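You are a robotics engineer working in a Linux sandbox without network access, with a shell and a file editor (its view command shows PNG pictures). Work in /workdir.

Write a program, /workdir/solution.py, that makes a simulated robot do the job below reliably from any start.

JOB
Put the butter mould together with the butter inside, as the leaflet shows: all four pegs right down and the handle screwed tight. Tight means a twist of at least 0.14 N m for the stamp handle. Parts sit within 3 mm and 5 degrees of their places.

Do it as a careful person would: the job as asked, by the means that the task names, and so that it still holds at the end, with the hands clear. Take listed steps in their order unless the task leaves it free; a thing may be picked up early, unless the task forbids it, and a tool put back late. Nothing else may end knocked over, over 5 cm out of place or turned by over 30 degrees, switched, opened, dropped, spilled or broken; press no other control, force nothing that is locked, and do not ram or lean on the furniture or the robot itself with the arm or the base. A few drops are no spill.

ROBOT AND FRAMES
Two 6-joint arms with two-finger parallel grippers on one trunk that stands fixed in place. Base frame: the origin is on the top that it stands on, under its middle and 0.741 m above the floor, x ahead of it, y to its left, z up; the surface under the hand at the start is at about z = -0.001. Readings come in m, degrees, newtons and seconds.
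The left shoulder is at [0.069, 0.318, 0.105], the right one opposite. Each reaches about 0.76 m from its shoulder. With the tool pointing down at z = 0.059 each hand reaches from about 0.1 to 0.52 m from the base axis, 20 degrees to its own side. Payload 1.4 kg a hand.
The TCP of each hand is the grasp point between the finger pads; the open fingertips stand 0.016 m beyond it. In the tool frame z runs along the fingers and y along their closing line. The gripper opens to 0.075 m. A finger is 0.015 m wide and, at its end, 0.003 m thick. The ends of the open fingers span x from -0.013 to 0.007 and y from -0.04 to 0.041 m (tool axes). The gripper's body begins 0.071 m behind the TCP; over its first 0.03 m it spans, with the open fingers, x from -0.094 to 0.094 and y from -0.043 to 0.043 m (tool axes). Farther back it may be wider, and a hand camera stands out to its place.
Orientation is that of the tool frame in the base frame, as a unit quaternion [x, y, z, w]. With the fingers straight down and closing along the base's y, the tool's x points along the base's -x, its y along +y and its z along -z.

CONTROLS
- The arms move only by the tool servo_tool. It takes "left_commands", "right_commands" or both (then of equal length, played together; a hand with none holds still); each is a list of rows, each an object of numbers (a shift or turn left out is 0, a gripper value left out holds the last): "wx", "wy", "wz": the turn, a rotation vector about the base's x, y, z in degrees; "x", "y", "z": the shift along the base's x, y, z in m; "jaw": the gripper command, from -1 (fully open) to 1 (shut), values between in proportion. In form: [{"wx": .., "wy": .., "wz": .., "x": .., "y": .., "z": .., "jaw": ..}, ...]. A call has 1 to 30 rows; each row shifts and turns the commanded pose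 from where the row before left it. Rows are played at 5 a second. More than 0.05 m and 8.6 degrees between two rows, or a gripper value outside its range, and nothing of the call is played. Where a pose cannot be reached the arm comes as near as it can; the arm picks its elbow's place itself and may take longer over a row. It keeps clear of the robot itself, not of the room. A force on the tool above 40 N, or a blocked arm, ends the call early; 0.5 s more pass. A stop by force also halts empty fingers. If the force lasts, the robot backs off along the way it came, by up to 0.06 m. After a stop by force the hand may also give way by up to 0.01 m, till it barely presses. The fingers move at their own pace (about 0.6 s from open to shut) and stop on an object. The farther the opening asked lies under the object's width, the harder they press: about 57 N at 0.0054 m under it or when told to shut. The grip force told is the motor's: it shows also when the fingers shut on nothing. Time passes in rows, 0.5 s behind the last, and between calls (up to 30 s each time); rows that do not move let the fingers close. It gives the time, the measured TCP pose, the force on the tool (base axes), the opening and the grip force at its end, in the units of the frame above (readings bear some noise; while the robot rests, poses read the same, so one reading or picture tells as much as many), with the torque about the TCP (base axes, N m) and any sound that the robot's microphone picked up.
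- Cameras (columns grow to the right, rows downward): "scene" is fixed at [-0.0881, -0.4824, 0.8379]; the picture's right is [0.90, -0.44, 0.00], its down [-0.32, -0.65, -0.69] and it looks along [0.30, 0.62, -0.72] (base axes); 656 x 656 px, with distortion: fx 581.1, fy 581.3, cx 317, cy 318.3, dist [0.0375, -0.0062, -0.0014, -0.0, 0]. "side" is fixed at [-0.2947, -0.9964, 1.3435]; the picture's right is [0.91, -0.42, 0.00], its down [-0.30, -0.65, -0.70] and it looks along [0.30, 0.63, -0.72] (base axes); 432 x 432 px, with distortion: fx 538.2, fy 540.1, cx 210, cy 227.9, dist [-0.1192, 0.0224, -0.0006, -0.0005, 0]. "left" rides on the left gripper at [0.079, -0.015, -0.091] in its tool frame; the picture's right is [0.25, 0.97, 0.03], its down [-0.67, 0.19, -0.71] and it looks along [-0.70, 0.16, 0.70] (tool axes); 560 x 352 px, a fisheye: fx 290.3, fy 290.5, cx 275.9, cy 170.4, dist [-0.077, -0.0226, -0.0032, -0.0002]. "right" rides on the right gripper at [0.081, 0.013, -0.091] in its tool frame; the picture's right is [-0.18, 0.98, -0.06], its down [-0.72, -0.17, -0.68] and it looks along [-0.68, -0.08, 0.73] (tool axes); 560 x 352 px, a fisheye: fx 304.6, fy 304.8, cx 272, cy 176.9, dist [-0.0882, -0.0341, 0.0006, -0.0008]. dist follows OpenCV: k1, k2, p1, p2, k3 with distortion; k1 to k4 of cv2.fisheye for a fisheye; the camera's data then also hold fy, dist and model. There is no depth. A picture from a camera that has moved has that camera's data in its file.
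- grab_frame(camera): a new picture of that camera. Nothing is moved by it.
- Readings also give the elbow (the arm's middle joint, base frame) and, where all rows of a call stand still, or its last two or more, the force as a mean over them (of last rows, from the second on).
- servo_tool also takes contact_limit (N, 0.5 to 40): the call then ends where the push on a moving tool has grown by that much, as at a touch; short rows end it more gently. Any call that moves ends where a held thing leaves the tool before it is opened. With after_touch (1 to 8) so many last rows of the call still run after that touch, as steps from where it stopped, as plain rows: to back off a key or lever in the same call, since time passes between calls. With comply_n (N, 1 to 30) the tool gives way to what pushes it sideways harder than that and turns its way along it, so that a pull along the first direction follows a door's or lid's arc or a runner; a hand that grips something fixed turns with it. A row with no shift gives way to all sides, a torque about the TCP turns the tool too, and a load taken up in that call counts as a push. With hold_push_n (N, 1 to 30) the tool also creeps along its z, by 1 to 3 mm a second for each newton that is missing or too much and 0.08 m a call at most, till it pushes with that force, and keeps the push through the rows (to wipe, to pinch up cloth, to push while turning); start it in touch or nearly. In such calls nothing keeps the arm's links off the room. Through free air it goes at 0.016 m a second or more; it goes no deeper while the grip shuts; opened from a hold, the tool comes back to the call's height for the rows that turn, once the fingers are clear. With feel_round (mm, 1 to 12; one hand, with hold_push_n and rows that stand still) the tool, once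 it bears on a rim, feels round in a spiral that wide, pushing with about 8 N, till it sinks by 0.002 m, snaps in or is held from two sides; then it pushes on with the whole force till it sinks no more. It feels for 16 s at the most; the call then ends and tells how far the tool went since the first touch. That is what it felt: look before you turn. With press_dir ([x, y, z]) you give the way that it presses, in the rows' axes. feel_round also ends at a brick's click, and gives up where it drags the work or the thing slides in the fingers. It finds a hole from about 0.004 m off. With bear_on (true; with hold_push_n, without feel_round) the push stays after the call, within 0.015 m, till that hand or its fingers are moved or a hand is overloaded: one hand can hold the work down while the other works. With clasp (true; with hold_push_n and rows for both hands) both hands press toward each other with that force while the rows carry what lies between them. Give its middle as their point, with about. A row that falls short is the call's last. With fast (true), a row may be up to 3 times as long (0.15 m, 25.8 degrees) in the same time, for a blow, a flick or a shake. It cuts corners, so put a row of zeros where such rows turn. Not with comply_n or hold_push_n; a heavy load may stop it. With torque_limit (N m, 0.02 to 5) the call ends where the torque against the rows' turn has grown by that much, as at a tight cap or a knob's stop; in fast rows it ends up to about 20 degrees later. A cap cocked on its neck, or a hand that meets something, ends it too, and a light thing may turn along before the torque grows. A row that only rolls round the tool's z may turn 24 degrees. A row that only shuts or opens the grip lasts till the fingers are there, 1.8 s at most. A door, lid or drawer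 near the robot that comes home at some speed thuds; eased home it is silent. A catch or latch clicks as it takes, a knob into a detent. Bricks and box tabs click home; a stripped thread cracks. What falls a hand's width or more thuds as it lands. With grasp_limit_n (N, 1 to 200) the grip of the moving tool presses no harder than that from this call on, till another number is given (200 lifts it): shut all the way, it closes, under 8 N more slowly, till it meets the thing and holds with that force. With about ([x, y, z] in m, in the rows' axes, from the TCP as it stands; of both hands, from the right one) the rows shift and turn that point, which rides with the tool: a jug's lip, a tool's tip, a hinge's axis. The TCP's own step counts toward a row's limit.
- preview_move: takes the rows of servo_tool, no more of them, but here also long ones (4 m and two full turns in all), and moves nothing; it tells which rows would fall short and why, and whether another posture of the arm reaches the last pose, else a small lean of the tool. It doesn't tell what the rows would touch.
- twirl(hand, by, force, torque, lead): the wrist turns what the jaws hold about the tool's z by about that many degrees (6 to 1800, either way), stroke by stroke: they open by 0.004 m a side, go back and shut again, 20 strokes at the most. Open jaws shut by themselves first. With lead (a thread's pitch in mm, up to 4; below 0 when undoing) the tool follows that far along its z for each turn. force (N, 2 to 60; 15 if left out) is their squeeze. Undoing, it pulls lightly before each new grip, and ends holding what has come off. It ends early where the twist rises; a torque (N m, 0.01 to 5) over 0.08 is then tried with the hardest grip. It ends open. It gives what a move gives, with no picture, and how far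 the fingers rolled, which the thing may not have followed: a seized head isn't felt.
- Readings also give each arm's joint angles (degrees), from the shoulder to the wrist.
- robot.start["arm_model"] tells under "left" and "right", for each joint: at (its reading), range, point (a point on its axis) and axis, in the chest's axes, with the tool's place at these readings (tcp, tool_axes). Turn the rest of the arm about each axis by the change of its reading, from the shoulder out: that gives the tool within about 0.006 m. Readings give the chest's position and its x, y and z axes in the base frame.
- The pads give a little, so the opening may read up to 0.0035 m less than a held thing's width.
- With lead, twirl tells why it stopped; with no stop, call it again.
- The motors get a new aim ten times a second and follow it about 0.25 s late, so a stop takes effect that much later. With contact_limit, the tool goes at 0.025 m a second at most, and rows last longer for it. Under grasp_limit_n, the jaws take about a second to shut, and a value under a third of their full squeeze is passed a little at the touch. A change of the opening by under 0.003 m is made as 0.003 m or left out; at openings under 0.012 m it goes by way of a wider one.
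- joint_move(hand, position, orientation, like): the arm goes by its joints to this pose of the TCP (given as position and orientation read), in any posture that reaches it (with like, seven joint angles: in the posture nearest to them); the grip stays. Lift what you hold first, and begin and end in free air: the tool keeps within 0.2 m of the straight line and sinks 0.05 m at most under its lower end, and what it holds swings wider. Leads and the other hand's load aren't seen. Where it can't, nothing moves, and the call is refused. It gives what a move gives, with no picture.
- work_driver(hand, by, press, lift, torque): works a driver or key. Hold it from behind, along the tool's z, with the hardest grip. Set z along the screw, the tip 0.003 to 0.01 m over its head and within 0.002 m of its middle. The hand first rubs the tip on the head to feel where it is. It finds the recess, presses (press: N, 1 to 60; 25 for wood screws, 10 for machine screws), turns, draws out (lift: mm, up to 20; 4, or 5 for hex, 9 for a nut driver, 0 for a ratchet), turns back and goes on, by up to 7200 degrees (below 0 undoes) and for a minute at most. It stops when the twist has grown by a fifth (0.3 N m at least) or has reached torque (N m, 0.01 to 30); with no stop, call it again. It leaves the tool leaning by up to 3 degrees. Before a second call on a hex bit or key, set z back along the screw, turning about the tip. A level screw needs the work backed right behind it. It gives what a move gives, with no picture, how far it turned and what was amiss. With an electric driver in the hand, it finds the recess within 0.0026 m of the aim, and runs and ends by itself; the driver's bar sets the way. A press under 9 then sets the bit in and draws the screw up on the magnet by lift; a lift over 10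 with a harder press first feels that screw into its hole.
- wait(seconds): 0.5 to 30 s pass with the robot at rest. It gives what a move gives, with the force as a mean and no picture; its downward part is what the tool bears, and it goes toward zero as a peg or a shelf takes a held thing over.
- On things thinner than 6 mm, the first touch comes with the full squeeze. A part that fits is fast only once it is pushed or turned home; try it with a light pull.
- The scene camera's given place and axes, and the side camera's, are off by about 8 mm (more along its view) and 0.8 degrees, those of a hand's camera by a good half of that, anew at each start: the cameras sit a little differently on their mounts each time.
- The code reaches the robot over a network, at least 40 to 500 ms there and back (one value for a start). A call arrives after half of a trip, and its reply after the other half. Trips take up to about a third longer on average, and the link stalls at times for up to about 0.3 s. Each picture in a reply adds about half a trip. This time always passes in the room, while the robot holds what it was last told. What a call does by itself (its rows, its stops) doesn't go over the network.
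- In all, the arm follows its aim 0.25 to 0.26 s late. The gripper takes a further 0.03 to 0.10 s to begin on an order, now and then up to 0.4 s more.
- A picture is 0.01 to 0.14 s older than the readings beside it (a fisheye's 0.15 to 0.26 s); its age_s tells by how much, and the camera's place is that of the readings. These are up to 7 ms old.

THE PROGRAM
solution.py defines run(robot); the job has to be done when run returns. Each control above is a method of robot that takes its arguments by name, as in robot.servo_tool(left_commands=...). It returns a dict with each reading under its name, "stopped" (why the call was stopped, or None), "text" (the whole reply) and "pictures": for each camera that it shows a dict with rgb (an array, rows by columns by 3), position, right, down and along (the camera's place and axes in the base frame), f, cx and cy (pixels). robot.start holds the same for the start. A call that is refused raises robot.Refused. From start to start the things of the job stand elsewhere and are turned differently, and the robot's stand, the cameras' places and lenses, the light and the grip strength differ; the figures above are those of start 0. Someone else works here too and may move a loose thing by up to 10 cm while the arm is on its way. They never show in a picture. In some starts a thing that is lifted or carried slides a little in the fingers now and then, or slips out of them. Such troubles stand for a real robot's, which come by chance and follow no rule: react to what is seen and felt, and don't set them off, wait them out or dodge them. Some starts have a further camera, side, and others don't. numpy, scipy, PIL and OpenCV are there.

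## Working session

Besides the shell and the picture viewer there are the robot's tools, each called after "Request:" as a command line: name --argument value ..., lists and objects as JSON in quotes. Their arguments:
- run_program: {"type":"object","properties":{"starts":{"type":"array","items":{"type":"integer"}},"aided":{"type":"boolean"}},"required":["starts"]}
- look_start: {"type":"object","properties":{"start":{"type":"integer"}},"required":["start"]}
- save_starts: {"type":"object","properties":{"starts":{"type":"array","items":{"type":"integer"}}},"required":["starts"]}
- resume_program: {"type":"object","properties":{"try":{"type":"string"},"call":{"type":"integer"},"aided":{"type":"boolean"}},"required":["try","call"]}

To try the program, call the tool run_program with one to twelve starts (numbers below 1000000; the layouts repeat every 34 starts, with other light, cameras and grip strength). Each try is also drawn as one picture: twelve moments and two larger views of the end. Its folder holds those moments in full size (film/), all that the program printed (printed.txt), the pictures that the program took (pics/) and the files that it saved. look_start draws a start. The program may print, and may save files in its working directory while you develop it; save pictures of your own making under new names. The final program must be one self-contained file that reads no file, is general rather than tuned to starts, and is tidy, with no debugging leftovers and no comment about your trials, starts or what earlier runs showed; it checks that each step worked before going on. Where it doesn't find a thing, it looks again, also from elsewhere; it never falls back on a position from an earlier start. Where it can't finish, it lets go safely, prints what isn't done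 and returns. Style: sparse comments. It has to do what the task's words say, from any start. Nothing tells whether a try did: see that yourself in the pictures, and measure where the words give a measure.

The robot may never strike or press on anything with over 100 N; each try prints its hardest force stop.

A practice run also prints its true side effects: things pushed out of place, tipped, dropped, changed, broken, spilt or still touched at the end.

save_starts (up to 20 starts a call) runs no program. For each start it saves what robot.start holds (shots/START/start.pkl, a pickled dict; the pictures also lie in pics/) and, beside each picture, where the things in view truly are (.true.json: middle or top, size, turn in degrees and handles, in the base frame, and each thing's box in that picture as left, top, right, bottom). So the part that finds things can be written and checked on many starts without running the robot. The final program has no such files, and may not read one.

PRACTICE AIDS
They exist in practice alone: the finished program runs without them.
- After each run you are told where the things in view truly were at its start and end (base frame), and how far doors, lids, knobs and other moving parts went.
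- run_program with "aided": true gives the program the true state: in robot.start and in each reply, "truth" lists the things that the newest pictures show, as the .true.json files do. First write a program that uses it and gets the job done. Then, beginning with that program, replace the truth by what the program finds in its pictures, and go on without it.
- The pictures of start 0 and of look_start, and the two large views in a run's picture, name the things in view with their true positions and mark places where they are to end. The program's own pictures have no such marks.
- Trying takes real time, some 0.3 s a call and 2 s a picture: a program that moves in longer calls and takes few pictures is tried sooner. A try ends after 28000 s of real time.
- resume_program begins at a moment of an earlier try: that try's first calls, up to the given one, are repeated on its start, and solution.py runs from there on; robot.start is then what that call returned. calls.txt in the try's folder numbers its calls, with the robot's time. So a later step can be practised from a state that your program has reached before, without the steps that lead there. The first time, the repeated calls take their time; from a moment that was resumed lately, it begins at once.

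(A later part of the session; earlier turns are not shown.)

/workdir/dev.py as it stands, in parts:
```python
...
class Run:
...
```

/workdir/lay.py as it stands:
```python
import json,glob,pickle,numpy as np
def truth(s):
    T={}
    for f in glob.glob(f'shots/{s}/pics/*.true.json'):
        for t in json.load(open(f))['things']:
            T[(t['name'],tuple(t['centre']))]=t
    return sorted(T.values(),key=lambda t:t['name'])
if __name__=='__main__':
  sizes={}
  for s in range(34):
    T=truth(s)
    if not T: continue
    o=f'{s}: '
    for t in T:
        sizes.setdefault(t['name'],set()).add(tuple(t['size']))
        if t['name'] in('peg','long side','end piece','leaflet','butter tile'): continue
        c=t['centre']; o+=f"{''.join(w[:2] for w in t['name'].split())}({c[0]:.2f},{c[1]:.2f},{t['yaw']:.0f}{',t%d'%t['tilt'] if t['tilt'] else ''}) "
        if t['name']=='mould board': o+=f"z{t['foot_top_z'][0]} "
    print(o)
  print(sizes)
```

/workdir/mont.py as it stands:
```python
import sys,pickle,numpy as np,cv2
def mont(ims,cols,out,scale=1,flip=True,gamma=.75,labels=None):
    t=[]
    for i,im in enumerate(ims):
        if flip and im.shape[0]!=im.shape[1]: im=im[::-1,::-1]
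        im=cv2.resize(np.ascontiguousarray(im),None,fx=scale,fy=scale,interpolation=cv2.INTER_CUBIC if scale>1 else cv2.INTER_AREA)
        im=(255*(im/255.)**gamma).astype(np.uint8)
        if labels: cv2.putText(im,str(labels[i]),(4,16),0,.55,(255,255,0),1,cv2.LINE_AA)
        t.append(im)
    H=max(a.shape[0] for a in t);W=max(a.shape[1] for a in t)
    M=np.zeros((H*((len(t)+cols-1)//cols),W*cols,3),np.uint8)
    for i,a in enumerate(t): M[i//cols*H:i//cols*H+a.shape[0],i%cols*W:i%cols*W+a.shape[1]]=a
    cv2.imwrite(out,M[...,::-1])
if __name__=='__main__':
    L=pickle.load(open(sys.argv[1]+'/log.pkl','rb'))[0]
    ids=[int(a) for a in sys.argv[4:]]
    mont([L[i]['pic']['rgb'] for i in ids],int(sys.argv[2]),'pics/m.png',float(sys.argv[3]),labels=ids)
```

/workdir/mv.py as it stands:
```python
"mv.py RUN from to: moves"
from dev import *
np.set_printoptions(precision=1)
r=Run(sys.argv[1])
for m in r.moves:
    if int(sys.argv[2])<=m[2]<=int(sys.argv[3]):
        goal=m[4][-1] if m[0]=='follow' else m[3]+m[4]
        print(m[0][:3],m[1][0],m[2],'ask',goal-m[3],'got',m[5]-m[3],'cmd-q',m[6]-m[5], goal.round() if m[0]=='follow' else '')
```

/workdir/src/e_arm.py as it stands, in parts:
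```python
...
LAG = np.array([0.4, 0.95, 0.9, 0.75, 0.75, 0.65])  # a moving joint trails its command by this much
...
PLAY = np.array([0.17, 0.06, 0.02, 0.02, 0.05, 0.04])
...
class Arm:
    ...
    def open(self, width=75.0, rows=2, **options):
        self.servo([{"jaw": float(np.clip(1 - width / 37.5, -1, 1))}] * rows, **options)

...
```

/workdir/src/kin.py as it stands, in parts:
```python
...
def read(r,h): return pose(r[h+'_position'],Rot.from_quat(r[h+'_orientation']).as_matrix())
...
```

```bash
cd /workdir && grep -E "PLAN|RESULT|LOST|SAYS|gripped|pecked|pushed|Trouble" runs/015_start13/dev.txt | cut -c1-175 | sed 's/^\[\([0-9]*\) [0-9]*s /[\1 /' | head -70
```

```text
[98 p32 m171] PLAN long side left tilt 20 cost 2.0 direct
[110 p34 m173] gripped 13.5 50.8 [ 0.9 -0.   1.5  0.2 -1.3 -0.1]
[128 p38 m177] pecked [-1.7 -0.7  9.2  0.4  0.7 -0.1] [2.8, 1.8, 1.9] true [ -0.5 -36.4  60. ] t1 err [ 0.8  1.2 -1.2]
[136 p40 m179] pecked [-2.  -1.1  9.7  0.1  0.6 -0.2] [2.2, 1.8, 3.1] true [ -0.5 -36.4  60. ] t1 err [ 1.2  1.4 -1.7]
[143 p42 m181] pecked [-0.4 -3.2 10.7  0.4  0.8  0.4] [2.5, 1.9, 4.5] true [  1.2 -39.   62. ] t1 err [ 1.2  1.1 -0.7]
[149 p44 m183] pecked [-0.9 -4.3 10.3 -0.1  0.4  0.2] [3.1, 2.6, 3.3] true [  0.6 -39.8  62. ] t1 err [ 1.3  1.1 -0.3]
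[155 p46 m185] pecked [-0.6 -1.6 10.4  0.3  0.5  0.1] [-1.2, 2.2, 1.9] true [  1.1 -37.6  61. ] t1 err [ 1.4  0.8 -1.4]
[161 p48 m187] pecked [-4.3 -3.5 10.3 -0.2  0.2  0.1] [3.4, 3.3, 2.6] true [ -3.  -39.5  62. ] t1 err [ 1.2  0.6 -0.3]
[170 p50 m189] pecked [ 2.5 -0.4  6.7  0.2 -0.4 -0.1] [3.0, 1.3, 0.1] true [  3.7 -35.9  58. ] t1 err [ 1.4  1.3 -0.7]
[171 p50 m189] pushed [ 1.8  0.1  5.1  0.4 -0.3  0.2]
[176 p51 m190] RESULT long side True 0.83/111 c0.68 [ 0.6 -0.2 -0.5  0.9  0.6  0.3] true [  3.1 -36.7  52. ] t0 err [2.1 0.7 0.5]
[176 p51 m190] PLAN long side left tilt 20 cost 1.8 direct
[188 p53 m192] gripped 13.5 50.9 [ 5.6  0.5  4.3 -0.   0.4 -0.2]
[207 p57 m196] pecked [-1.5 -2.3 11.   0.4  1.   0.2] [2.8, 0.6, 1.4] true [-0.1 35.6 62. ] t1 err [ 0.8  1.4 -1. ]
[220 p59 m198] pecked [-1.5 -3.9 10.6  0.3 -0.2  0.8] [2.0, 1.9, 2.0] true [-0.5 33.4 62. ] t1 err [ 1.1  0.8 -0.6]
[235 p61 m200] pecked [ 2.  -3.6 11.1 -0.2 -0.4  0.4] [2.0, 0.1, 2.6] true [ 2.9 34.5 62. ] t1 err [ 1.1  1.3 -1.1]
[250 p63 m202] pecked [-0.4 -5.1 11.9 -0.1  1.   0.4] [2.9, 0.0, 1.2] true [ 1.  32.2 62. ] t1 err [ 0.9  0.6 -1.9]
[264 p65 m204] pecked [-2.1 -2.2 11.8  0.4  0.9  0.4] [1.9, 2.2, 0.1] true [-0.7 34.8 63. ] t1 err [ 0.9  0.6 -0.8]
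[277 p67 m206] pecked [-4.3 -4.2 11.6  0.1  0.8  0.6] [2.0, 2.2, 0.6] true [-2.6 32.5 62. ] t1 err [ 1.3  0.  -1.6]
[292 p69 m208] pecked [ 1.  -2.8 12.5  0.2  0.9  0.2] [1.8, -0.4, 0.9] true [ 2.9 34.5 63. ] t1 err [ 1.4  0.8 -1.5]
[311 p73 m212] pecked [-0.2 -2.1 10.7  0.4 -0.2  0.6] [0.9, 1.3, 2.6] true [ 0.7 35.  62. ] t1 err [ 0.9  0.6 -0.7]
[326 p75 m214] pecked [-2.3 -2.4 11.3  0.5  1.   0. ] [1.8, 2.4, 1.5] true [-0.7 34.8 62. ] t1 err [ 1.   0.8 -1.3]
[339 p77 m216] pecked [ 1.1 -2.2 11.6  0.1  1.   0.3] [1.7, 2.7, 1.7] true [ 2.9 34.5 62. ] t1 err [ 1.2  0.1 -1.6]
[352 p79 m218] pecked [-0.1 -3.8 11.3 -0.   0.9  0.4] [1.3, 2.2, 2.9] true [ 0.9 33.6 62. ] t1 err [ 0.5  0.7 -1.3]
[367 p81 m220] pecked [-1.5 -1.  11.2  0.4  1.  -0.1] [2.3, 2.3, 1.9] true [ 0.5 36.4 62. ] t1 err [ 1.5  0.9 -1.2]
[381 p83 m222] pecked [-3.2 -2.  11.6  0.1  0.8  0.2] [1.5, 1.9, 2.9] true [-1.5 35.4 62. ] t1 err [ 1.3  0.8 -1.6]
[396 p85 m224] pecked [ 1.9 -2.4 16.7  1.   2.  -0.1] [2.4, 1.7, 0.9] true [ 4.3 34.7 67. ] t1 err [ 1.2  1.  -1.7]
[414 p89 m228] pecked [ 0.6 -3.6 11.6 -0.1  1.1  0.4] [1.1, 2.9, 3.4] true [ 2.3 33.8 62. ] t1 err [ 1.1  0.7 -1.6]
[427 p91 m230] pecked [ 0.7 -4.3 11.4 -0.5  0.9  0.3] [1.1, 2.3, 3.4] true [ 2.3 33.8 62. ] t1 err [ 1.1  1.1 -1.4]
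[440 p93 m232] pecked [ 2.6 -2.9 11.6 -0.1  1.1  0.4] [1.5, 0.6, 3.4] true [ 4.3 34.7 62. ] t1 err [ 1.1  0.9 -1.6]
[455 p95 m234] pecked [ 2.1 -5.7 11.9 -0.1  1.   0.6] [1.6, 2.3, 3.4] true [ 3.2 31.7 62. ] t1 err [ 0.6  0.7 -1.9]
[468 p97 m236] pecked [ 1.  -1.1 10.9  0.1  1.3 -0.1] [1.8, 1.0, 1.8] true [ 2.7 36.  61. ] t0 err [ 1.   0.4 -1.9]
[483 p99 m238] pecked [-3.2 -2.6 12.8  0.   2.5  0.2] [1.5, 2.4, 3.3] true [-0.7 34.8 62. ] t1 err [ 1.1  0.7 -2.8]
[497 p101 m240] pecked [ 4.  -2.  11.4  0.3  1.3  0.3] [2.0, 3.0, 3.3] true [ 6.3 35.7 61. ] t1 err [ 1.6  1.1 -2.4]
[515 p105 m244] pecked [ 0.2 -3.4 14.6  0.6  0.7 -0.1] [2.7, 0.8, 1.1] true [ 1.7 33.  64. ] t0 err [ 1.1  0.  -2.6]
[526 p107 m246] pecked [ 2.  -2.7 11.7  0.1 -0.7  0.5] [0.1, 2.3, 5.6] true [ 2.1 35.2 63. ] t1 err [ 0.5  1.2 -0.7]
[541 p109 m248] pecked [ 6.  -1.8 11.3  0.4 -0.3  0.7] [0.6, 2.4, 4.3] true [ 6.3 35.7 62. ] t1 err [ 0.4  1.  -1.3]
[550 p111 m250] pecked [ 1.7 -4.1 11.9 -0.1  0.7  0. ] [0.8, 4.0, 4.6] true [ 3.1 33.1 62. ] t1 err [ 1.   0.5 -1.9]
[565 p113 m252] pecked [-0.3 -0.5  8.8  0.3  1.5 -0.4] [1.8, 2.0, 1.0] true [ 1.9 36.6 59. ] t1 err [ 1.4  0.6 -1.8]
[580 p115 m254] pecked [-2.2 -3.5 11.6 -0.2  1.1 -0.2] [0.8, 2.5, 2.9] true [-0.5 33.4 62. ] t1 err [ 1.1  0.1 -1.6]
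[595 p117 m256] pecked [ 2.  -1.1 10.5  0.2  1.4 -0.3] [1.5, 1.8, 3.0] true [ 4.1 36.1 61. ] t1 err [ 1.4  0.6 -1.4]
[613 p121 m260] pecked [ 0.8 -0.5  9.6  0.4 -0.1  0.3] [1.2, 1.1, 2.9] true [ 1.9 36.6 61. ] t0 err [ 1.2  0.7 -0.6]
[628 p123 m262] pecked [ 0.2 -2.4 10.8  0.3 -0.1  0.9] [0.6, 1.6, 4.5] true [ 0.7 35.  62. ] t1 err [ 0.5  0.8 -0.8]
[638 p125 m264] pecked [ 0.1 -0.6 10.3  0.8  1.4 -0.3] [2.1, 0.7, 1.7] true [ 1.9 36.6 60. ] t0 err [ 1.   1.  -2.3]
[653 p127 m266] pecked [ 0.2 -3.  11.6  0.2  1.1  0.1] [0.9, 1.7, 3.6] true [ 1.5 34.4 62. ] t1 err [ 0.7  0.8 -1.6]
[668 p129 m268] pecked [-1.8  0.   8.8  0.5  1.5 -0.5] [2.1, 1.6, 1.4] true [-0.3 37.  59. ] t0 err [ 0.7  0.6 -1.8]
[674 p131 m270] pecked [-4.5 -0.2 10.2  0.9  1.3  0.1] [2.3, 2.4, 2.4] true [-3.1 36.7 60. ] t0 err [ 0.7  0.7 -2.1]
[687 p133 m272] pecked [ 1.2 -0.3  8.5  0.4  1.7 -0.2] [1.5, 1.5, 2.1] true [ 3.3 36.7 58. ] t1 err [ 1.2  0.5 -2.5]
[706 p137 m276] pecked [-0.1 -2.1 12.3 -0.   1.2  0.1] [0.7, 2.5, 5.7] true [ 2.1 35.2 62. ] t1 err [ 1.5  0.6 -2.2]
[717 p139 m278] pecked [-1.2 -2.4 11.8  0.1  1.2 -0.1] [2.1, 0.8, 3.3] true [ 0.7 35.  62. ] t1 err [ 1.2  0.7 -1.8]
[726 p141 m280] pecked [ 2.  -0.4  5.5  0.6 -0.4  0.2] [2.2, 0.8, 1.3] true [ 2.5 37.4 56. ] t1 err [ 0.8  1.4 -1.5]
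[727 p141 m280] pushed [ 0.5 -0.4  0.7  0.3  0.3 -0. ]
[732 p142 m281] RESULT long side True 0.80/106 c0.85 [-0.1 -0.6  0.2  0.6  0.5  0. ] true [ 1.9 36.6 52. ] t0 err [ 1.8  0.8 -0.2]
[732 p142 m281] PLAN end piece left tilt 30 cost 3.6 direct
[744 p144 m283] gripped 11.3 51.4 [ 1.7  0.2 -0.4 -0.1  0.3 -0. ]
[765 p148 m287] pecked [-27.9  -0.9   1.3  -0.1   0.    0. ] [4.3, -2.3, -0.4] true [-88.4   0.5  52. ] t0 err [ 0.4  1.4 -1.4]
[772 p148 m287] pushed [ 0.3 -1.2  1.  -0.2 -0.1  0. ]
[777 p149 m288] RESULT end piece True 0.90/99 c0.58 [-0.4 -1.4 -0.  -0.   0.1 -0.1] true [-60.6   0.4  52. ] t0 err [ 0.8  1.8 -0.1]
[777 p149 m288] PLAN end piece left tilt 30 cost 4.7 [ 140. -120.    0.]
[786 p151 m290] gripped 11.3 51.2 [ 1.2  0.1  0.1 -0.4  0.2 -0.3]
[792 p152 m291] pushed [-0.9 -1.   6.2 -0.9 -0.1 -0.2]
[796 p152 m291] PLAN end piece left tilt -0 cost 0.6 direct
[804 p154 m293] gripped 11.3 51.3 [-1.   0.3  0.6 -0.6 -0.5 -0.1]
[806 p154 m293] SAYS servo_tool ['stopped in row 10 (left hand): the held thing left the tool; the commanded pose is now the measured one'] stopped in row 10 (left hand)
[806 p154 m293] LOST end piece
    raise Trouble(f"no hand can take the {seat.kind}")
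<run_path>.Trouble: no hand can take the end piece
```

```bash
cd /workdir && awk '/PLAN stamp/{f=1} f' runs/015_start0/dev.txt | cut -c1-200 | head -20; grep -E "PLAN|RESULT|LOST|SAYS|Trouble" runs/015_start5/dev.txt | cut -c1-165 | sed 's/^\[\([0-9]*\) [0-9]*s /[\1 /'
```

```text
[406 791s p96 m255] PLAN stamp left tilt -0 cost 0.8 direct
[408 794s p97 m256] look 0.91 slack [-0.1 -0.1 -0.4  0.   0.  -0. ] | stamp 0.91/111 c0.64 [ 0.3  1.9  1.7 -0.7 -0.5  0.1]
[408 794s p97 m256] part 0.91/111 c0.64 err [-1.1  3.2 -0.3]
[410 796s p98 m257] look 0.94 slack [ 0.6  1.2 -0.3 -0.1  0.1  0. ] | stamp 0.94/137 c0.53 [ 0.  -1.3  0.3 -0.1 -0.3 -0.1]
[410 796s p98 m257] part 0.94/137 c0.53 err [-1.9  2.2 -0.6]
[418 810s p98 m257] gripped 10.2 56.9 [-0.6 -1.4  0.6  1.1 -0.6 -0.2]
[419 813s p98 m257] SAYS servo_tool ['stopped in row 9 (left hand): the held thing left the tool; the commanded pose is now the measured one'] stopped in row 9 (left hand): the held thing left the too
[419 813s p98 m257] LOST stamp
[422 818s p99 m263] find stamp True 0.80+0.86 [424.8  97.3  15.3] left err [-1.8 -1.3  0.7]
[424 821s p100 m269] find stamp True 0.80+0.95 [423.7  95.9  14.8] left err [-0.7  0.1  1.2]
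[424 821s p100 m269] CHECKPOINT stamp
[424 821s p100 m269] PLAN stamp left tilt -0 cost 0.8 direct
[426 827s p101 m270] look 0.92 slack [ 0.2  0.  -0.6 -0.  -0.   0. ] | stamp 0.92/138 c0.69 [ 1.8  1.5  2.6 -1.8 -0.7 -0.3]
[426 827s p101 m270] part 0.92/138 c0.69 err [ 1.8  0.6 -1.4]
[428 829s p102 m271] look 0.91 slack [-1.9 -0.2  0.4  0.1 -0.1  0. ] | stamp 0.91/147 c0.67 [-1.3 -1.5 -0.4  0.3  0.6 -0.1]
[428 829s p102 m271] part 0.91/147 c0.67 err [-0.1  0.2 -1. ]
[432 836s p102 m271] gripped 10.2 57.2 [-0.9 -0.3  1.1  0.4 -0.4  0. ]
[433 838s p102 m271] CHECKPOINT held
[434 840s p102 m271] SAYS servo_tool ['left hand out of reach, approached as far as the arm can: row 6 (row 6: joint 4 at its end (1 is at the shoulder); short by 0.011 m and 1.0 degrees)'] None
[434 840s p102 m271] Traceback (most recent call last):
[95 p32 m175] PLAN long side right tilt 10 cost 1.0 direct
[98 p33 m176] LOST long side
[103 p35 m200] PLAN long side right tilt 10 cost 1.1 direct
[160 p47 m212] RESULT long side True 0.86/122 c0.74 [-1.4 -0.7  0.1  0.5  0.2 -0.3] true [ -6.5 -36.5  52. ] t0 err [-5.2  1.2 -0.1]
[160 p47 m212] PLAN long side right tilt 20 cost 2.1 direct
[172 p49 m214] SAYS servo_tool ['right hand out of reach, approached as far as the arm can: row 9 (row 9: joint 4 at its end (1 is at the shoulder); short by 0.
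[197 p55 m220] RESULT long side True 0.86/120 c0.74 [ 1.3 -1.   0.6 -0.  -0.  -0.3] true [ 0.5 36.1 52. ] t0 err [-0.8  0.5 -0.6]
[197 p55 m220] PLAN end piece right tilt -10 cost 2.5 direct
[235 p62 m227] RESULT end piece True 0.84/91 c0.97 [-1.  -0.5  0.3 -0.   1.  -0.1] true [-61.1  -0.3  52. ] t0 err [ 0.3  0.3 -0.4]
[235 p62 m227] PLAN end piece right tilt -0 cost 0.7 direct
[269 p69 m234] RESULT end piece True 0.88/108 c0.95 [-0.1 -1.6  0.8  0.3  0.3 -0.2] true [61.3 -1.7 52. ] t0 err [ 0.2  0.  -0.9]
[269 p69 m234] PLAN peg right tilt -0 cost 0.9 direct
[316 p78 m243] RESULT peg True 0.78/28 c0.14 [ 0.5  0.4  0.   0.1 -0.4 -0. ] true [-77.7 -35.5  68. ] t0 err [-1.8  0.3 -0. ]
[316 p78 m243] PLAN peg right tilt 10 cost 1.1 direct
[347 p85 m250] RESULT peg True 0.80/31 c0.11 [ 0.3 -0.5 -0.  -0.4 -0.5  0. ] true [-75.8  36.8  68. ] t0 err [-1.1  0.6  0. ]
[347 p85 m250] PLAN peg right tilt -0 cost 1.5 direct
[377 p92 m257] RESULT peg True 0.84/27 c0.62 [-1.   0.6 -0.2  0.3  0.7  0. ] true [ 74.8 -36.9  68. ] t0 err [ 0.3 -0.2  0.2]
[377 p92 m257] PLAN peg right tilt -0 cost 1.3 direct
[412 p99 m300] RESULT peg True 0.84/28 c0.41 [-0.6 -0.1 -0.2  0.1  0.6 -0. ] true [76.7 35.4 68. ] t0 err [ 1.1 -0.3  0.2]
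[412 p99 m300] PLAN butter right tilt 10 cost 1.0 direct
[444 p108 m309] RESULT butter True 0.89/80 c0.43 [ 0.6 -0.9 -0.2  0.   0.3  0.3] 
[444 p108 m309] PLAN stamp right tilt -0 cost 0.6 direct
[469 p115 m316] RESULT stamp True 0.91/103 c0.87 [ 0.5  0.5 -0.6  0.2  0.3 -0.2] 
[469 p115 m316] PLAN handle right tilt -45 cost 4.1 direct
[495 p122 m323] RESULT handle True 0.76/50 c0.83 [-0.4  0.9  1.6 -0.7 -0.1  0. ] 
[609 p134 m335] SAYS servo_tool ['stopped in row 17 (right hand): the torque grew by the amount asked; the commanded pose is now the measured one'] stopped in 
[621 p136 m336] RESULT stamp True 0.80/47 c0.97 [ 0.6 -0.2  0.3 -0.1  0.2 -1.9] 
```

```bash
cd /workdir && cat > pk.py <<'E'
"pecks per placing, and the first peck's lateral miss"
import re,glob,sys,numpy as np
np.set_printoptions(precision=1,suppress=True,linewidth=170)
N={};M={}
for d in sorted(glob.glob('runs/'+sys.argv[1])):
    txt=open(d+'/dev.txt').read()
    for blk in re.split(r'(?=\] PLAN )',txt)[1:]:
        kind=re.match(r'\] PLAN (long side|end piece|\w+)',blk)[1]
        p=re.findall(r'pecked \[(.*?)\]',blk)
        if p: N.setdefault(kind,[]).append((len(p),d.split('start')[1]));M.setdefault(kind,[]).append(np.array(p[0].split(),float))
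for k in N:
    m=np.array(M[k]);print(k,len(m),'first ok %.2f'%np.mean([n==1 for n,_ in N[k]]),'rms',np.sqrt((m**2).mean(0)),'z %.1f+-%.1f'%(m[:,2].mean(),m[:,2].std()),' '.join(f'{s}:{n}' for n,s in N[k] if n>1))
E
python3 pk.py '01[45]*'; python3 mv.py 015_start13 190 235 | cut -c1-165 | grep -B2 -A1 "fol" | head -24; grep -E "^\[(205|206|218|219|233|234) " runs/015_start13/dev.txt | cut -c1-150
```

```text
long side 32 first ok 0.81 rms [1.5 1.  6.8 0.3 0.5 0.2] z 6.3+-2.5 11:2 13:7 13:38 5:3 7:2 8:2
end piece 29 first ok 0.86 rms [31.   0.8  1.4  0.3  0.5  0.3] z 1.0+-1.1 2:2 27:4 9:3 10:7
peg 56 first ok 0.89 rms [ 1.2  0.6 24.1  2.2  1.8  3.2] z 24.0+-2.2 2:2 9:2 9:2 14:2 5:2 8:2
butter 13 first ok 0.85 rms [ 2.1  2.  48.1  1.9  1.6  0.4] z 48.0+-2.5 11:3 8:3
stamp 11 first ok 0.91 rms [3.  1.3 9.6 2.1 2.2 0.3] z 5.9+-7.5 8:18
handle 10 first ok 0.80 rms [1.1 1.1 2.5 0.9 1.4 3.9] z 1.8+-1.7 23:2 9:29
fol l 190 ask [ -0.3 -89.7 102.1  -6.3 -19.1 -64.9] got [  0.2 -89.2 100.1  -5.  -20.3 -66.2] cmd-q [-1.1 -1.8  2.5 -2.   0.2  0.3] [ 12. -23.  26. -14. -19. -60.]
fol l 192 ask [ -0.7  -0.6  16.8 -15.5   1.4   1.4] got [  0.1   0.6  15.1 -14.4   0.5   0.8] cmd-q [-1.4 -0.3  2.2 -1.8  1.5  1.3] [ 12. -23.  41. -28. -19. -60.]
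ste l 194 ask [ 0.   0.   1.9 -1.3  0.   0. ] got [ 1.2  0.1  0.8 -0.6 -0.2 -0.6] cmd-q [-1.  -0.1  2.  -1.7  0.2  0.7] 
--
ste l 204 ask [ 0.   0.   0.   0.   0.  -0.3] got [ 0.2  0.1 -0.   0.1 -0.  -0.6] cmd-q [-0.7 -0.8  0.6 -0.2  0.3  0.3] 
ste l 205 ask [ 0.   0.   0.   0.  -0.3  0. ] got [ 0.   0.  -0.  -0.  -0.8  0.1] cmd-q [-0.5 -0.7  0.6 -0.1 -0.   0.6] 
fol l 206 ask [-1.6 -3.2  4.2 -4.2  1.9  1.6] got [-0.3 -2.9  3.  -3.1  0.9  0.7] cmd-q [-1.8 -1.4  2.  -1.9  1.8  1.6] [ 12. -24.  44. -31. -19. -60.]
fol l 208 ask [-1.3 -0.7 -1.   1.5  1.3  1. ] got [ 0.2 -0.5 -2.1  2.2 -0.1  0. ] cmd-q [-2.  -1.3 -0.   0.   2.   1.6] [ 12. -25.  42. -28. -19. -60.]
ste l 209 ask [-0.4  2.2  0.   0.   0.   0. ] got [ 0.   3.4 -0.4  0.2 -0.2 -0.3] cmd-q [-1.1 -0.2  0.2 -0.3  0.1  0.4] 
--
ste l 217 ask [ 0.  -0.9  0.   0.   0.   0. ] got [ 0.5 -1.4 -0.   0.   0.  -0. ] cmd-q [-1.  -1.3  0.6 -0.4  0.6  0.7] 
ste l 218 ask [-0.6  0.5  0.   0.   0.   0.2] got [-0.1  1.1  0.1 -0.1  0.   0.4] cmd-q [-1.8 -0.   0.5 -0.3  0.6  1.2] 
fol l 219 ask [-1.3 -2.2  3.  -3.   0.8  0.6] got [-0.1 -1.6  1.4 -1.8 -0.  -0. ] cmd-q [-1.8 -1.7  2.4 -2.   1.6  1.3] [ 11. -24.  44. -31. -18. -59.]
fol l 221 ask [ 0.  -1.4 -0.5  1.8 -0.2 -0.8] got [ 0.8 -0.8 -1.6  2.2 -1.1 -1.4] cmd-q [-0.8 -1.7  0.1  0.2  0.  -0. ] [ 12. -24.  42. -28. -19. -60.]
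ste l 222 ask [ 0.   0.5  0.8  0.   0.5 -0.2] got [ 1.   1.9  0.2  0.   0.1 -1.1] cmd-q [-0.9 -0.5  1.5 -0.1  1.2  0.3] 
--
ste l 232 ask [0.  0.5 0.6 0.  0.  0. ] got [0.  1.3 0.1 0.1 0.  0. ] cmd-q [-0.6 -0.1  1.8 -0.1  0.6  0.7] 
ste l 233 ask [-0.3  0.   0.   0.   0.   0.3] got [-0.2 -0.1 -0.  -0.1  0.   1. ] cmd-q [-1.5 -0.7  0.6  0.   0.6  0.7] 
fol l 234 ask [-0.  -2.5  3.9 -3.3 -0.  -0.9] got [ 0.7 -2.3  2.2 -2.1 -0.2 -1.4] cmd-q [-0.7 -1.4  2.4 -2.   0.1 -0.1] [ 12. -24.  44. -31. -19. -60.]
[205 490s p56 m195] settled [-1.6  0.9 15.7  3.1  0.4 -0.2] 
[206 492s p56 m195]   push [-2.  -1.4 -5.2  0.9  0.4 -0.3] [-1.   0.   1.  -0.8  0.9  0.7] [2.8, 0.6, 1.4]
[218 507s p58 m197] settled [-0.1 -0.5 12.4  2.1 -0.3  0.6] 
[219 509s p58 m197]   push [-2.9 -2.2 -5.9  0.7  0.2 -0.5] [-1.  -0.5  1.  -0.9  0.7  0.5] [2.0, 1.9, 2.0]
[233 526s p60 m199] settled [ 1.  -0.4 15.1  2.  -0.9  0.8] 
[234 528s p60 m199]   push [-2.7 -2.5 -6.7  0.1  0.4 -0.2] [-0.6  0.   1.  -0.9  0.   0.4] [2.0, 0.1, 2.6]
```

```bash
cd /workdir && sed -n 100,101p runs/015_start13/calls.txt | cut -c1-300; cat > t31.py <<'E'
from dev import *
np.set_printoptions(precision=1)
r=Run(sys.argv[1])
for m in r.moves:
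    if int(sys.argv[2])<=m[2]<=int(sys.argv[3]) and m[0]=='follow' and m[1][0]==sys.argv[4]:
        P=np.vstack([m[3],m[4]]);d=np.diff(P,axis=0);run=np.zeros(6)
        for x in d:
            x=x*(abs(x)>.02);run=np.where(x*run<0,0,run)+x
        print(m[2],m[5].round(),'surplus',np.where(abs(run)>1.6,m[6]-m[5]-np.sign(run)*(LAG+PLAY),np.nan),m[8])
E
python3 t31.py 015_start13 30 193 l | sed 's/nan/  ./g' | cut -c1-150
```

```text
100 332.7 s grab_frame
101 335.0 s servo_tool
35 [ 44. -34.  24.  -8. -34.  90.] surplus [-0.2  0.4 -0.5    . -0.1  0.3] (32,)
38 [ 12. -24.  32. -12.   0. -22.] surplus [-0.4  0.  -0.4  0.3  0.   0.8] ()
41 [-69. -30.  53. -12.  59. -87.] surplus [ 0.3  0.3 -0.3  0.3  0.5  0.2] ()
45 [ 81.  -3.  49. -13. -60.  88.] surplus [-0.5 -0.3 -0.4  0.9 -0.  -1.6] ()
48 [-40. -28.  29.  -8.  32.  79.] surplus [-0.1  0.6 -0.1  0.4  0.6  1. ] ()
50 [ 44. -50.  36.  -7. -26. 108.] surplus [ 0.5  0.4 -0.2  0.6 -0.5 -0.5] ()
54 [ -12.   11.   -1.   -5.   18. -111.] surplus [ 0.2 -0.4  0.4    . -0.2 -0.2] ()
57 [ 22.   7.   3.  -6. -12.  90.] surplus [ 0.  -0.2 -0.1    . -0.1  0.1] ()
60 [  51.  -42.   29.  -14.  -25. -108.] surplus [ 1.2  0.4  0.2  0.1 -0.9 -1.1] ()
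62 [ 65.  -9. -15.  -6.   0.   0.] surplus [ 0.2 -0.5  0.4 -0.1 -0.2 -0.1] (32,)
85 [ 30.  33. -38. -14. -18.  80.] surplus [ 0.2 -0.4  0.2 -0.2 -0.   0. ] (32,)
87 [ -9. -21.  29.  -6. -39.  76.] surplus [-0.4  0.5 -0.1 -0.7 -0.3  0.7] (32,)
89 [-16. -41.  35.  -8. -39. 109.] surplus [-0.3  0.6 -0.     .    .  0.3] (32,)
91 [ 65.  -9. -16.  -5.  -0.   0.] surplus [-0.1 -0.8  0.8    .  0.1 -0.2] (32,)
95 [  3.   4.  20. -31. -42.  84.] surplus [ 0.2 -0.2 -0.1 -0.1 -0.3 -0.2] (32,)
97 [  4.  20.  -2. -30. -25. 111.] surplus [   .  0.3 -0.5    .  0.1 -0.4] (32,)
99 [ 18.  64. -76.  -4.  -2.   0.] surplus [ 0.1 -2.4  6.3 -2.1  0.6 -0.7] (32,)
101 [ 18.  64. -76.  -5.  -2.  -1.] surplus [   .    .    . -3.3    .    .] (9.0, True)
104 [ 18.  57. -53. -25.  -2.  -1.] surplus [   . -2.2  2.8 -1.5    .    .] (9.0, True)
111 [ 18.  67. -76.  -8.  -2.  -1.] surplus [   . -3.   7.1 -1.3    .    .] (6.0, False)
112 [ 20.  -7.  25. -26. -19. -69.] surplus [   . -0.8  0.4 -0.2  0.4  0.5] (22,)
114 [ 19.  -7.  29. -31. -18. -68.] surplus [   .    .  0.5 -0.2  0.2    .] (9.0, True)
127 [ 19.  -7.  32. -33. -18. -67.] surplus [   .    .  1.2 -1.2    .    .] (3, False, array([0., 0., 0., 0., 0., 0.]))
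129 [ 19.  -7.  30. -31. -17. -67.] surplus [   .    .    . -0.3    .    .] (4.5, False)
135 [ 19.  -7.  32. -33. -17. -67.] surplus [   .    .  0.8 -1.1    .    .] (3, False, array([0., 0., 0., 0., 0., 0.]))
137 [ 18.  -7.  30. -31. -17. -67.] surplus [   .    .    . -0.2    .    .] (4.5, False)
142 [ 20.  -7.  31. -33. -19. -68.] surplus [   .    .  1.  -0.8    .    .] (3, False, array([0., 0., 0., 0., 0., 0.]))
144 [ 19.  -7.  30. -31. -18. -68.] surplus [  .   .   .   .   .   .] (4.5, False)
148 [ 19.  -7.  31. -33. -18. -68.] surplus [   .    .  1.  -0.8    .    .] (3, False, array([0., 0., 0., 0., 0., 0.]))
150 [ 19.  -7.  30. -31. -18. -68.] surplus [   .    .    . -0.4    .    .] (4.5, False)
154 [ 19.  -7.  31. -33. -18. -68.] surplus [   .    .  0.8 -0.7    .    .] (3, False, array([0., 0., 0., 0., 0., 0.]))
156 [ 19.  -7.  30. -31. -17. -67.] surplus [  .   .   .   .   .   .] (4.5, False)
160 [ 18.  -7.  31. -34. -18. -67.] surplus [   .    .  0.9 -0.6    .    .] (3, False, array([0., 0., 0., 0., 0., 0.]))
162 [ 19.  -7.  30. -31. -17. -68.] surplus [   .    .    . -0.5    .    .] (4.5, False)
169 [ 19.  -7.  32. -33. -17. -68.] surplus [   .    .  0.7 -0.7    .    .] (3, False, array([0., 0., 0., 0., 0., 0.]))
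171 [ 19.  -7.  33. -34. -17. -68.] surplus [  .   .   .   .   .   .] (3, False, array([0., 0., 0., 0., 0., 0.]))
174 [ 19.  -7.  23. -24. -17. -68.] surplus [   .    .  0.6 -0.1    .    .] (7.5, True)
177 [ 13.  65. -76.  -4.  -2.   4.] surplus [ 0.1 -3.2  6.2 -2.7 -0.1 -0. ] (32,)
179 [ 12.  67. -76.  -6.   0.   5.] surplus [   . -2.8    . -2.9  0.     .] (9.0, True)
182 [ 12.  57. -54. -25.  -0.   5.] surplus [   . -1.4  2.4 -1.3    .    .] (9.0, True)
189 [ 12.  66. -76.  -7.  -0.   5.] surplus [   . -2.5  7.1 -3.     .    .] (6.0, False)
190 [ 12. -23.  24. -12. -20. -62.] surplus [   . -0.8  1.6 -1.2  1.   1. ] (22,)
192 [ 12. -22.  39. -27. -20. -61.] surplus [   .    .  1.3 -1.1    .    .] (9.0, True)
```

```bash
cd /workdir && cp -r src src_015 && cat ed.py && cat dry.py && cat dryall.sh
```

```text
import glob
def sub(f,a,b):
    f=glob.glob(f'/workdir/src/{f}_*.py')[0];s=open(f).read();assert s.count(a)==1,(f,a,s.count(a));open(f,'w').write(s.replace(a,b))
def between(f,a,b,new):
    f=glob.glob(f'/workdir/src/{f}_*.py')[0];s=open(f).read();assert s.count(a)==1,(f,a,s.count(a));i=s.index(a);j=s.index(b,i) if b else len(s);open(f,'w').write(s[:i]+new+s[j:])
"""dry.py starts: runs the job's logic with a kinematic stand-in robot and no vision"""
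exec(open("/workdir/dev.py").read())
import time,traceback
V='-v' in sys.argv;LOG=[]
def log(*a):
    if V and a[0] not in('look',): print(*a)
    if a[0]=='PLAN' and (float(a[3].split()[3])>5 or not isinstance(a[4],str)): LOG.append('%s:%s%s(%s)%s'%(a[1][0],a[2][0].upper(),a[3].split()[1],a[3].split()[3],'' if isinstance(a[4],str) else '>T'))
    if a[0] in('LOST','NUDGE'): LOG.append(a[0])
def checkpoint(*a): pass
def resumed(*a): return False
def fit(*a,**k): pass
Match.support=lambda s,*t:.9
Match.colour=lambda s,*t:.9
class Bot:
    Refused=ValueError
    def __init__(s,start):
        s.start=start;s.r={k:v for k,v in start.items()};s.r.update(stopped=None,text='');s.n=s.p=s.strokes=0
        s.c={h:readT(start,h) for h in HANDS};s.sh={h:reading_shift(h,ERROR_MEAN) for h in HANDS};s.q={h:inverse(h,pose(-s.sh[h])@s.c[h]) for h in HANDS}
    def grab_frame(s,camera): s.p+=1;return s.start
    def servo_tool(s,**k):
        s.n+=1;s.r=dict(s.r,stopped=None)
        for h in HANDS:
            for r in k.get(h+'_commands',[]):
                d=np.array([r.get(a,0) for a in('x','y','z','wx','wy','wz')]);assert norm(d[:3])<.05 and norm(d[3:])<8.6
                s.c[h]=pose(s.c[h][:3,3]+d[:3]*1000,rot(d[3:])@s.c[h][:3,:3]);c=inverse(h,pose(-s.sh[h])@s.c[h]);A=s.job.arms[HANDS.index(h)];c=c-A.strain(Z*A.load)
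                s.q[h]=np.clip(s.q[h],c-LAG,c+LAG);T=pose(s.sh[h])@forward(h,s.q[h])
                s.r[h+'_position']=T[:3,3]/1000;s.r[h+'_orientation']=Rotation.from_matrix(T[:3,:3]).as_quat()
                if 'jaw' in r:
                    w=37.5*(1-r['jaw']);s.r[h+'_torque']=[0,0,.5 if k.get('grasp_limit_n')==40 else .05]
                    if w==0:
                        a=s.job.arms[HANDS.index(h)];P=apply(a.world(),PAD+np.arange(-38,38,.5)[:,None]*Y+3*Z)
                        w=max((t.shape.distance(apply(inv(t.world()),P))<.3).sum()*.5 for t in s.job.things)
                        H=[t for t in s.job.things if t.kind=='handle'][0];H.T=pose(-Z*2*(k.get('grasp_limit_n')==18))@H.T
                    s.r[h+'_width']=w/1000;s.r[h+'_grasp_force']=5
        return s.r
def setup(job,s):
    tt=true_things(truth(s));z=[T for n,T,_ in tt if n=='board'][0][2,3]
    job.things=[Thing(n,pose(-Z*z)@T@(turn(Z*90) if n=='handle' else pose())) for n,T,_ in tt]
    job.things.sort(key=lambda t:(t.kind=='handle',t.kind=='stamp'));job.board=next(t for t in job.things if t.kind=='board');job.tuned=job.arms
    for a in job.arms: a.follow([TUCKED+a.q*(1,0,0,0,0,1)])
if __name__=='__main__':
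  for s in [int(a) for a in sys.argv[1:] if a[0]!='-']:
    if not truth(s): continue
    bot=Bot(shot(s));job=bot.job=Job(bot);Job.survey=lambda j:setup(j,s);t0=time.time();LOG.clear()
    try: job.work()
    except Trouble as e: LOG.append('TROUBLE '+str(e)+str([f.name+':'+str(f.lineno) for f in traceback.extract_tb(e.__traceback__)][-3:]))
    print(s,*LOG,'calls',bot.n,'pics',bot.p,'%.0fs'%(time.time()-t0),flush=True)
export OPENBLAS_NUM_THREADS=1; (python3 dry.py $(seq 0 2 33) > d0.txt 2>&1 & python3 dry.py $(seq 1 2 33) > d1.txt 2>&1; wait); sort -n d0.txt d1.txt | sed "s/'<module>:[0-9]*', //; s/calls//; s/pics [0-9]*//" | cut -c1-200
```

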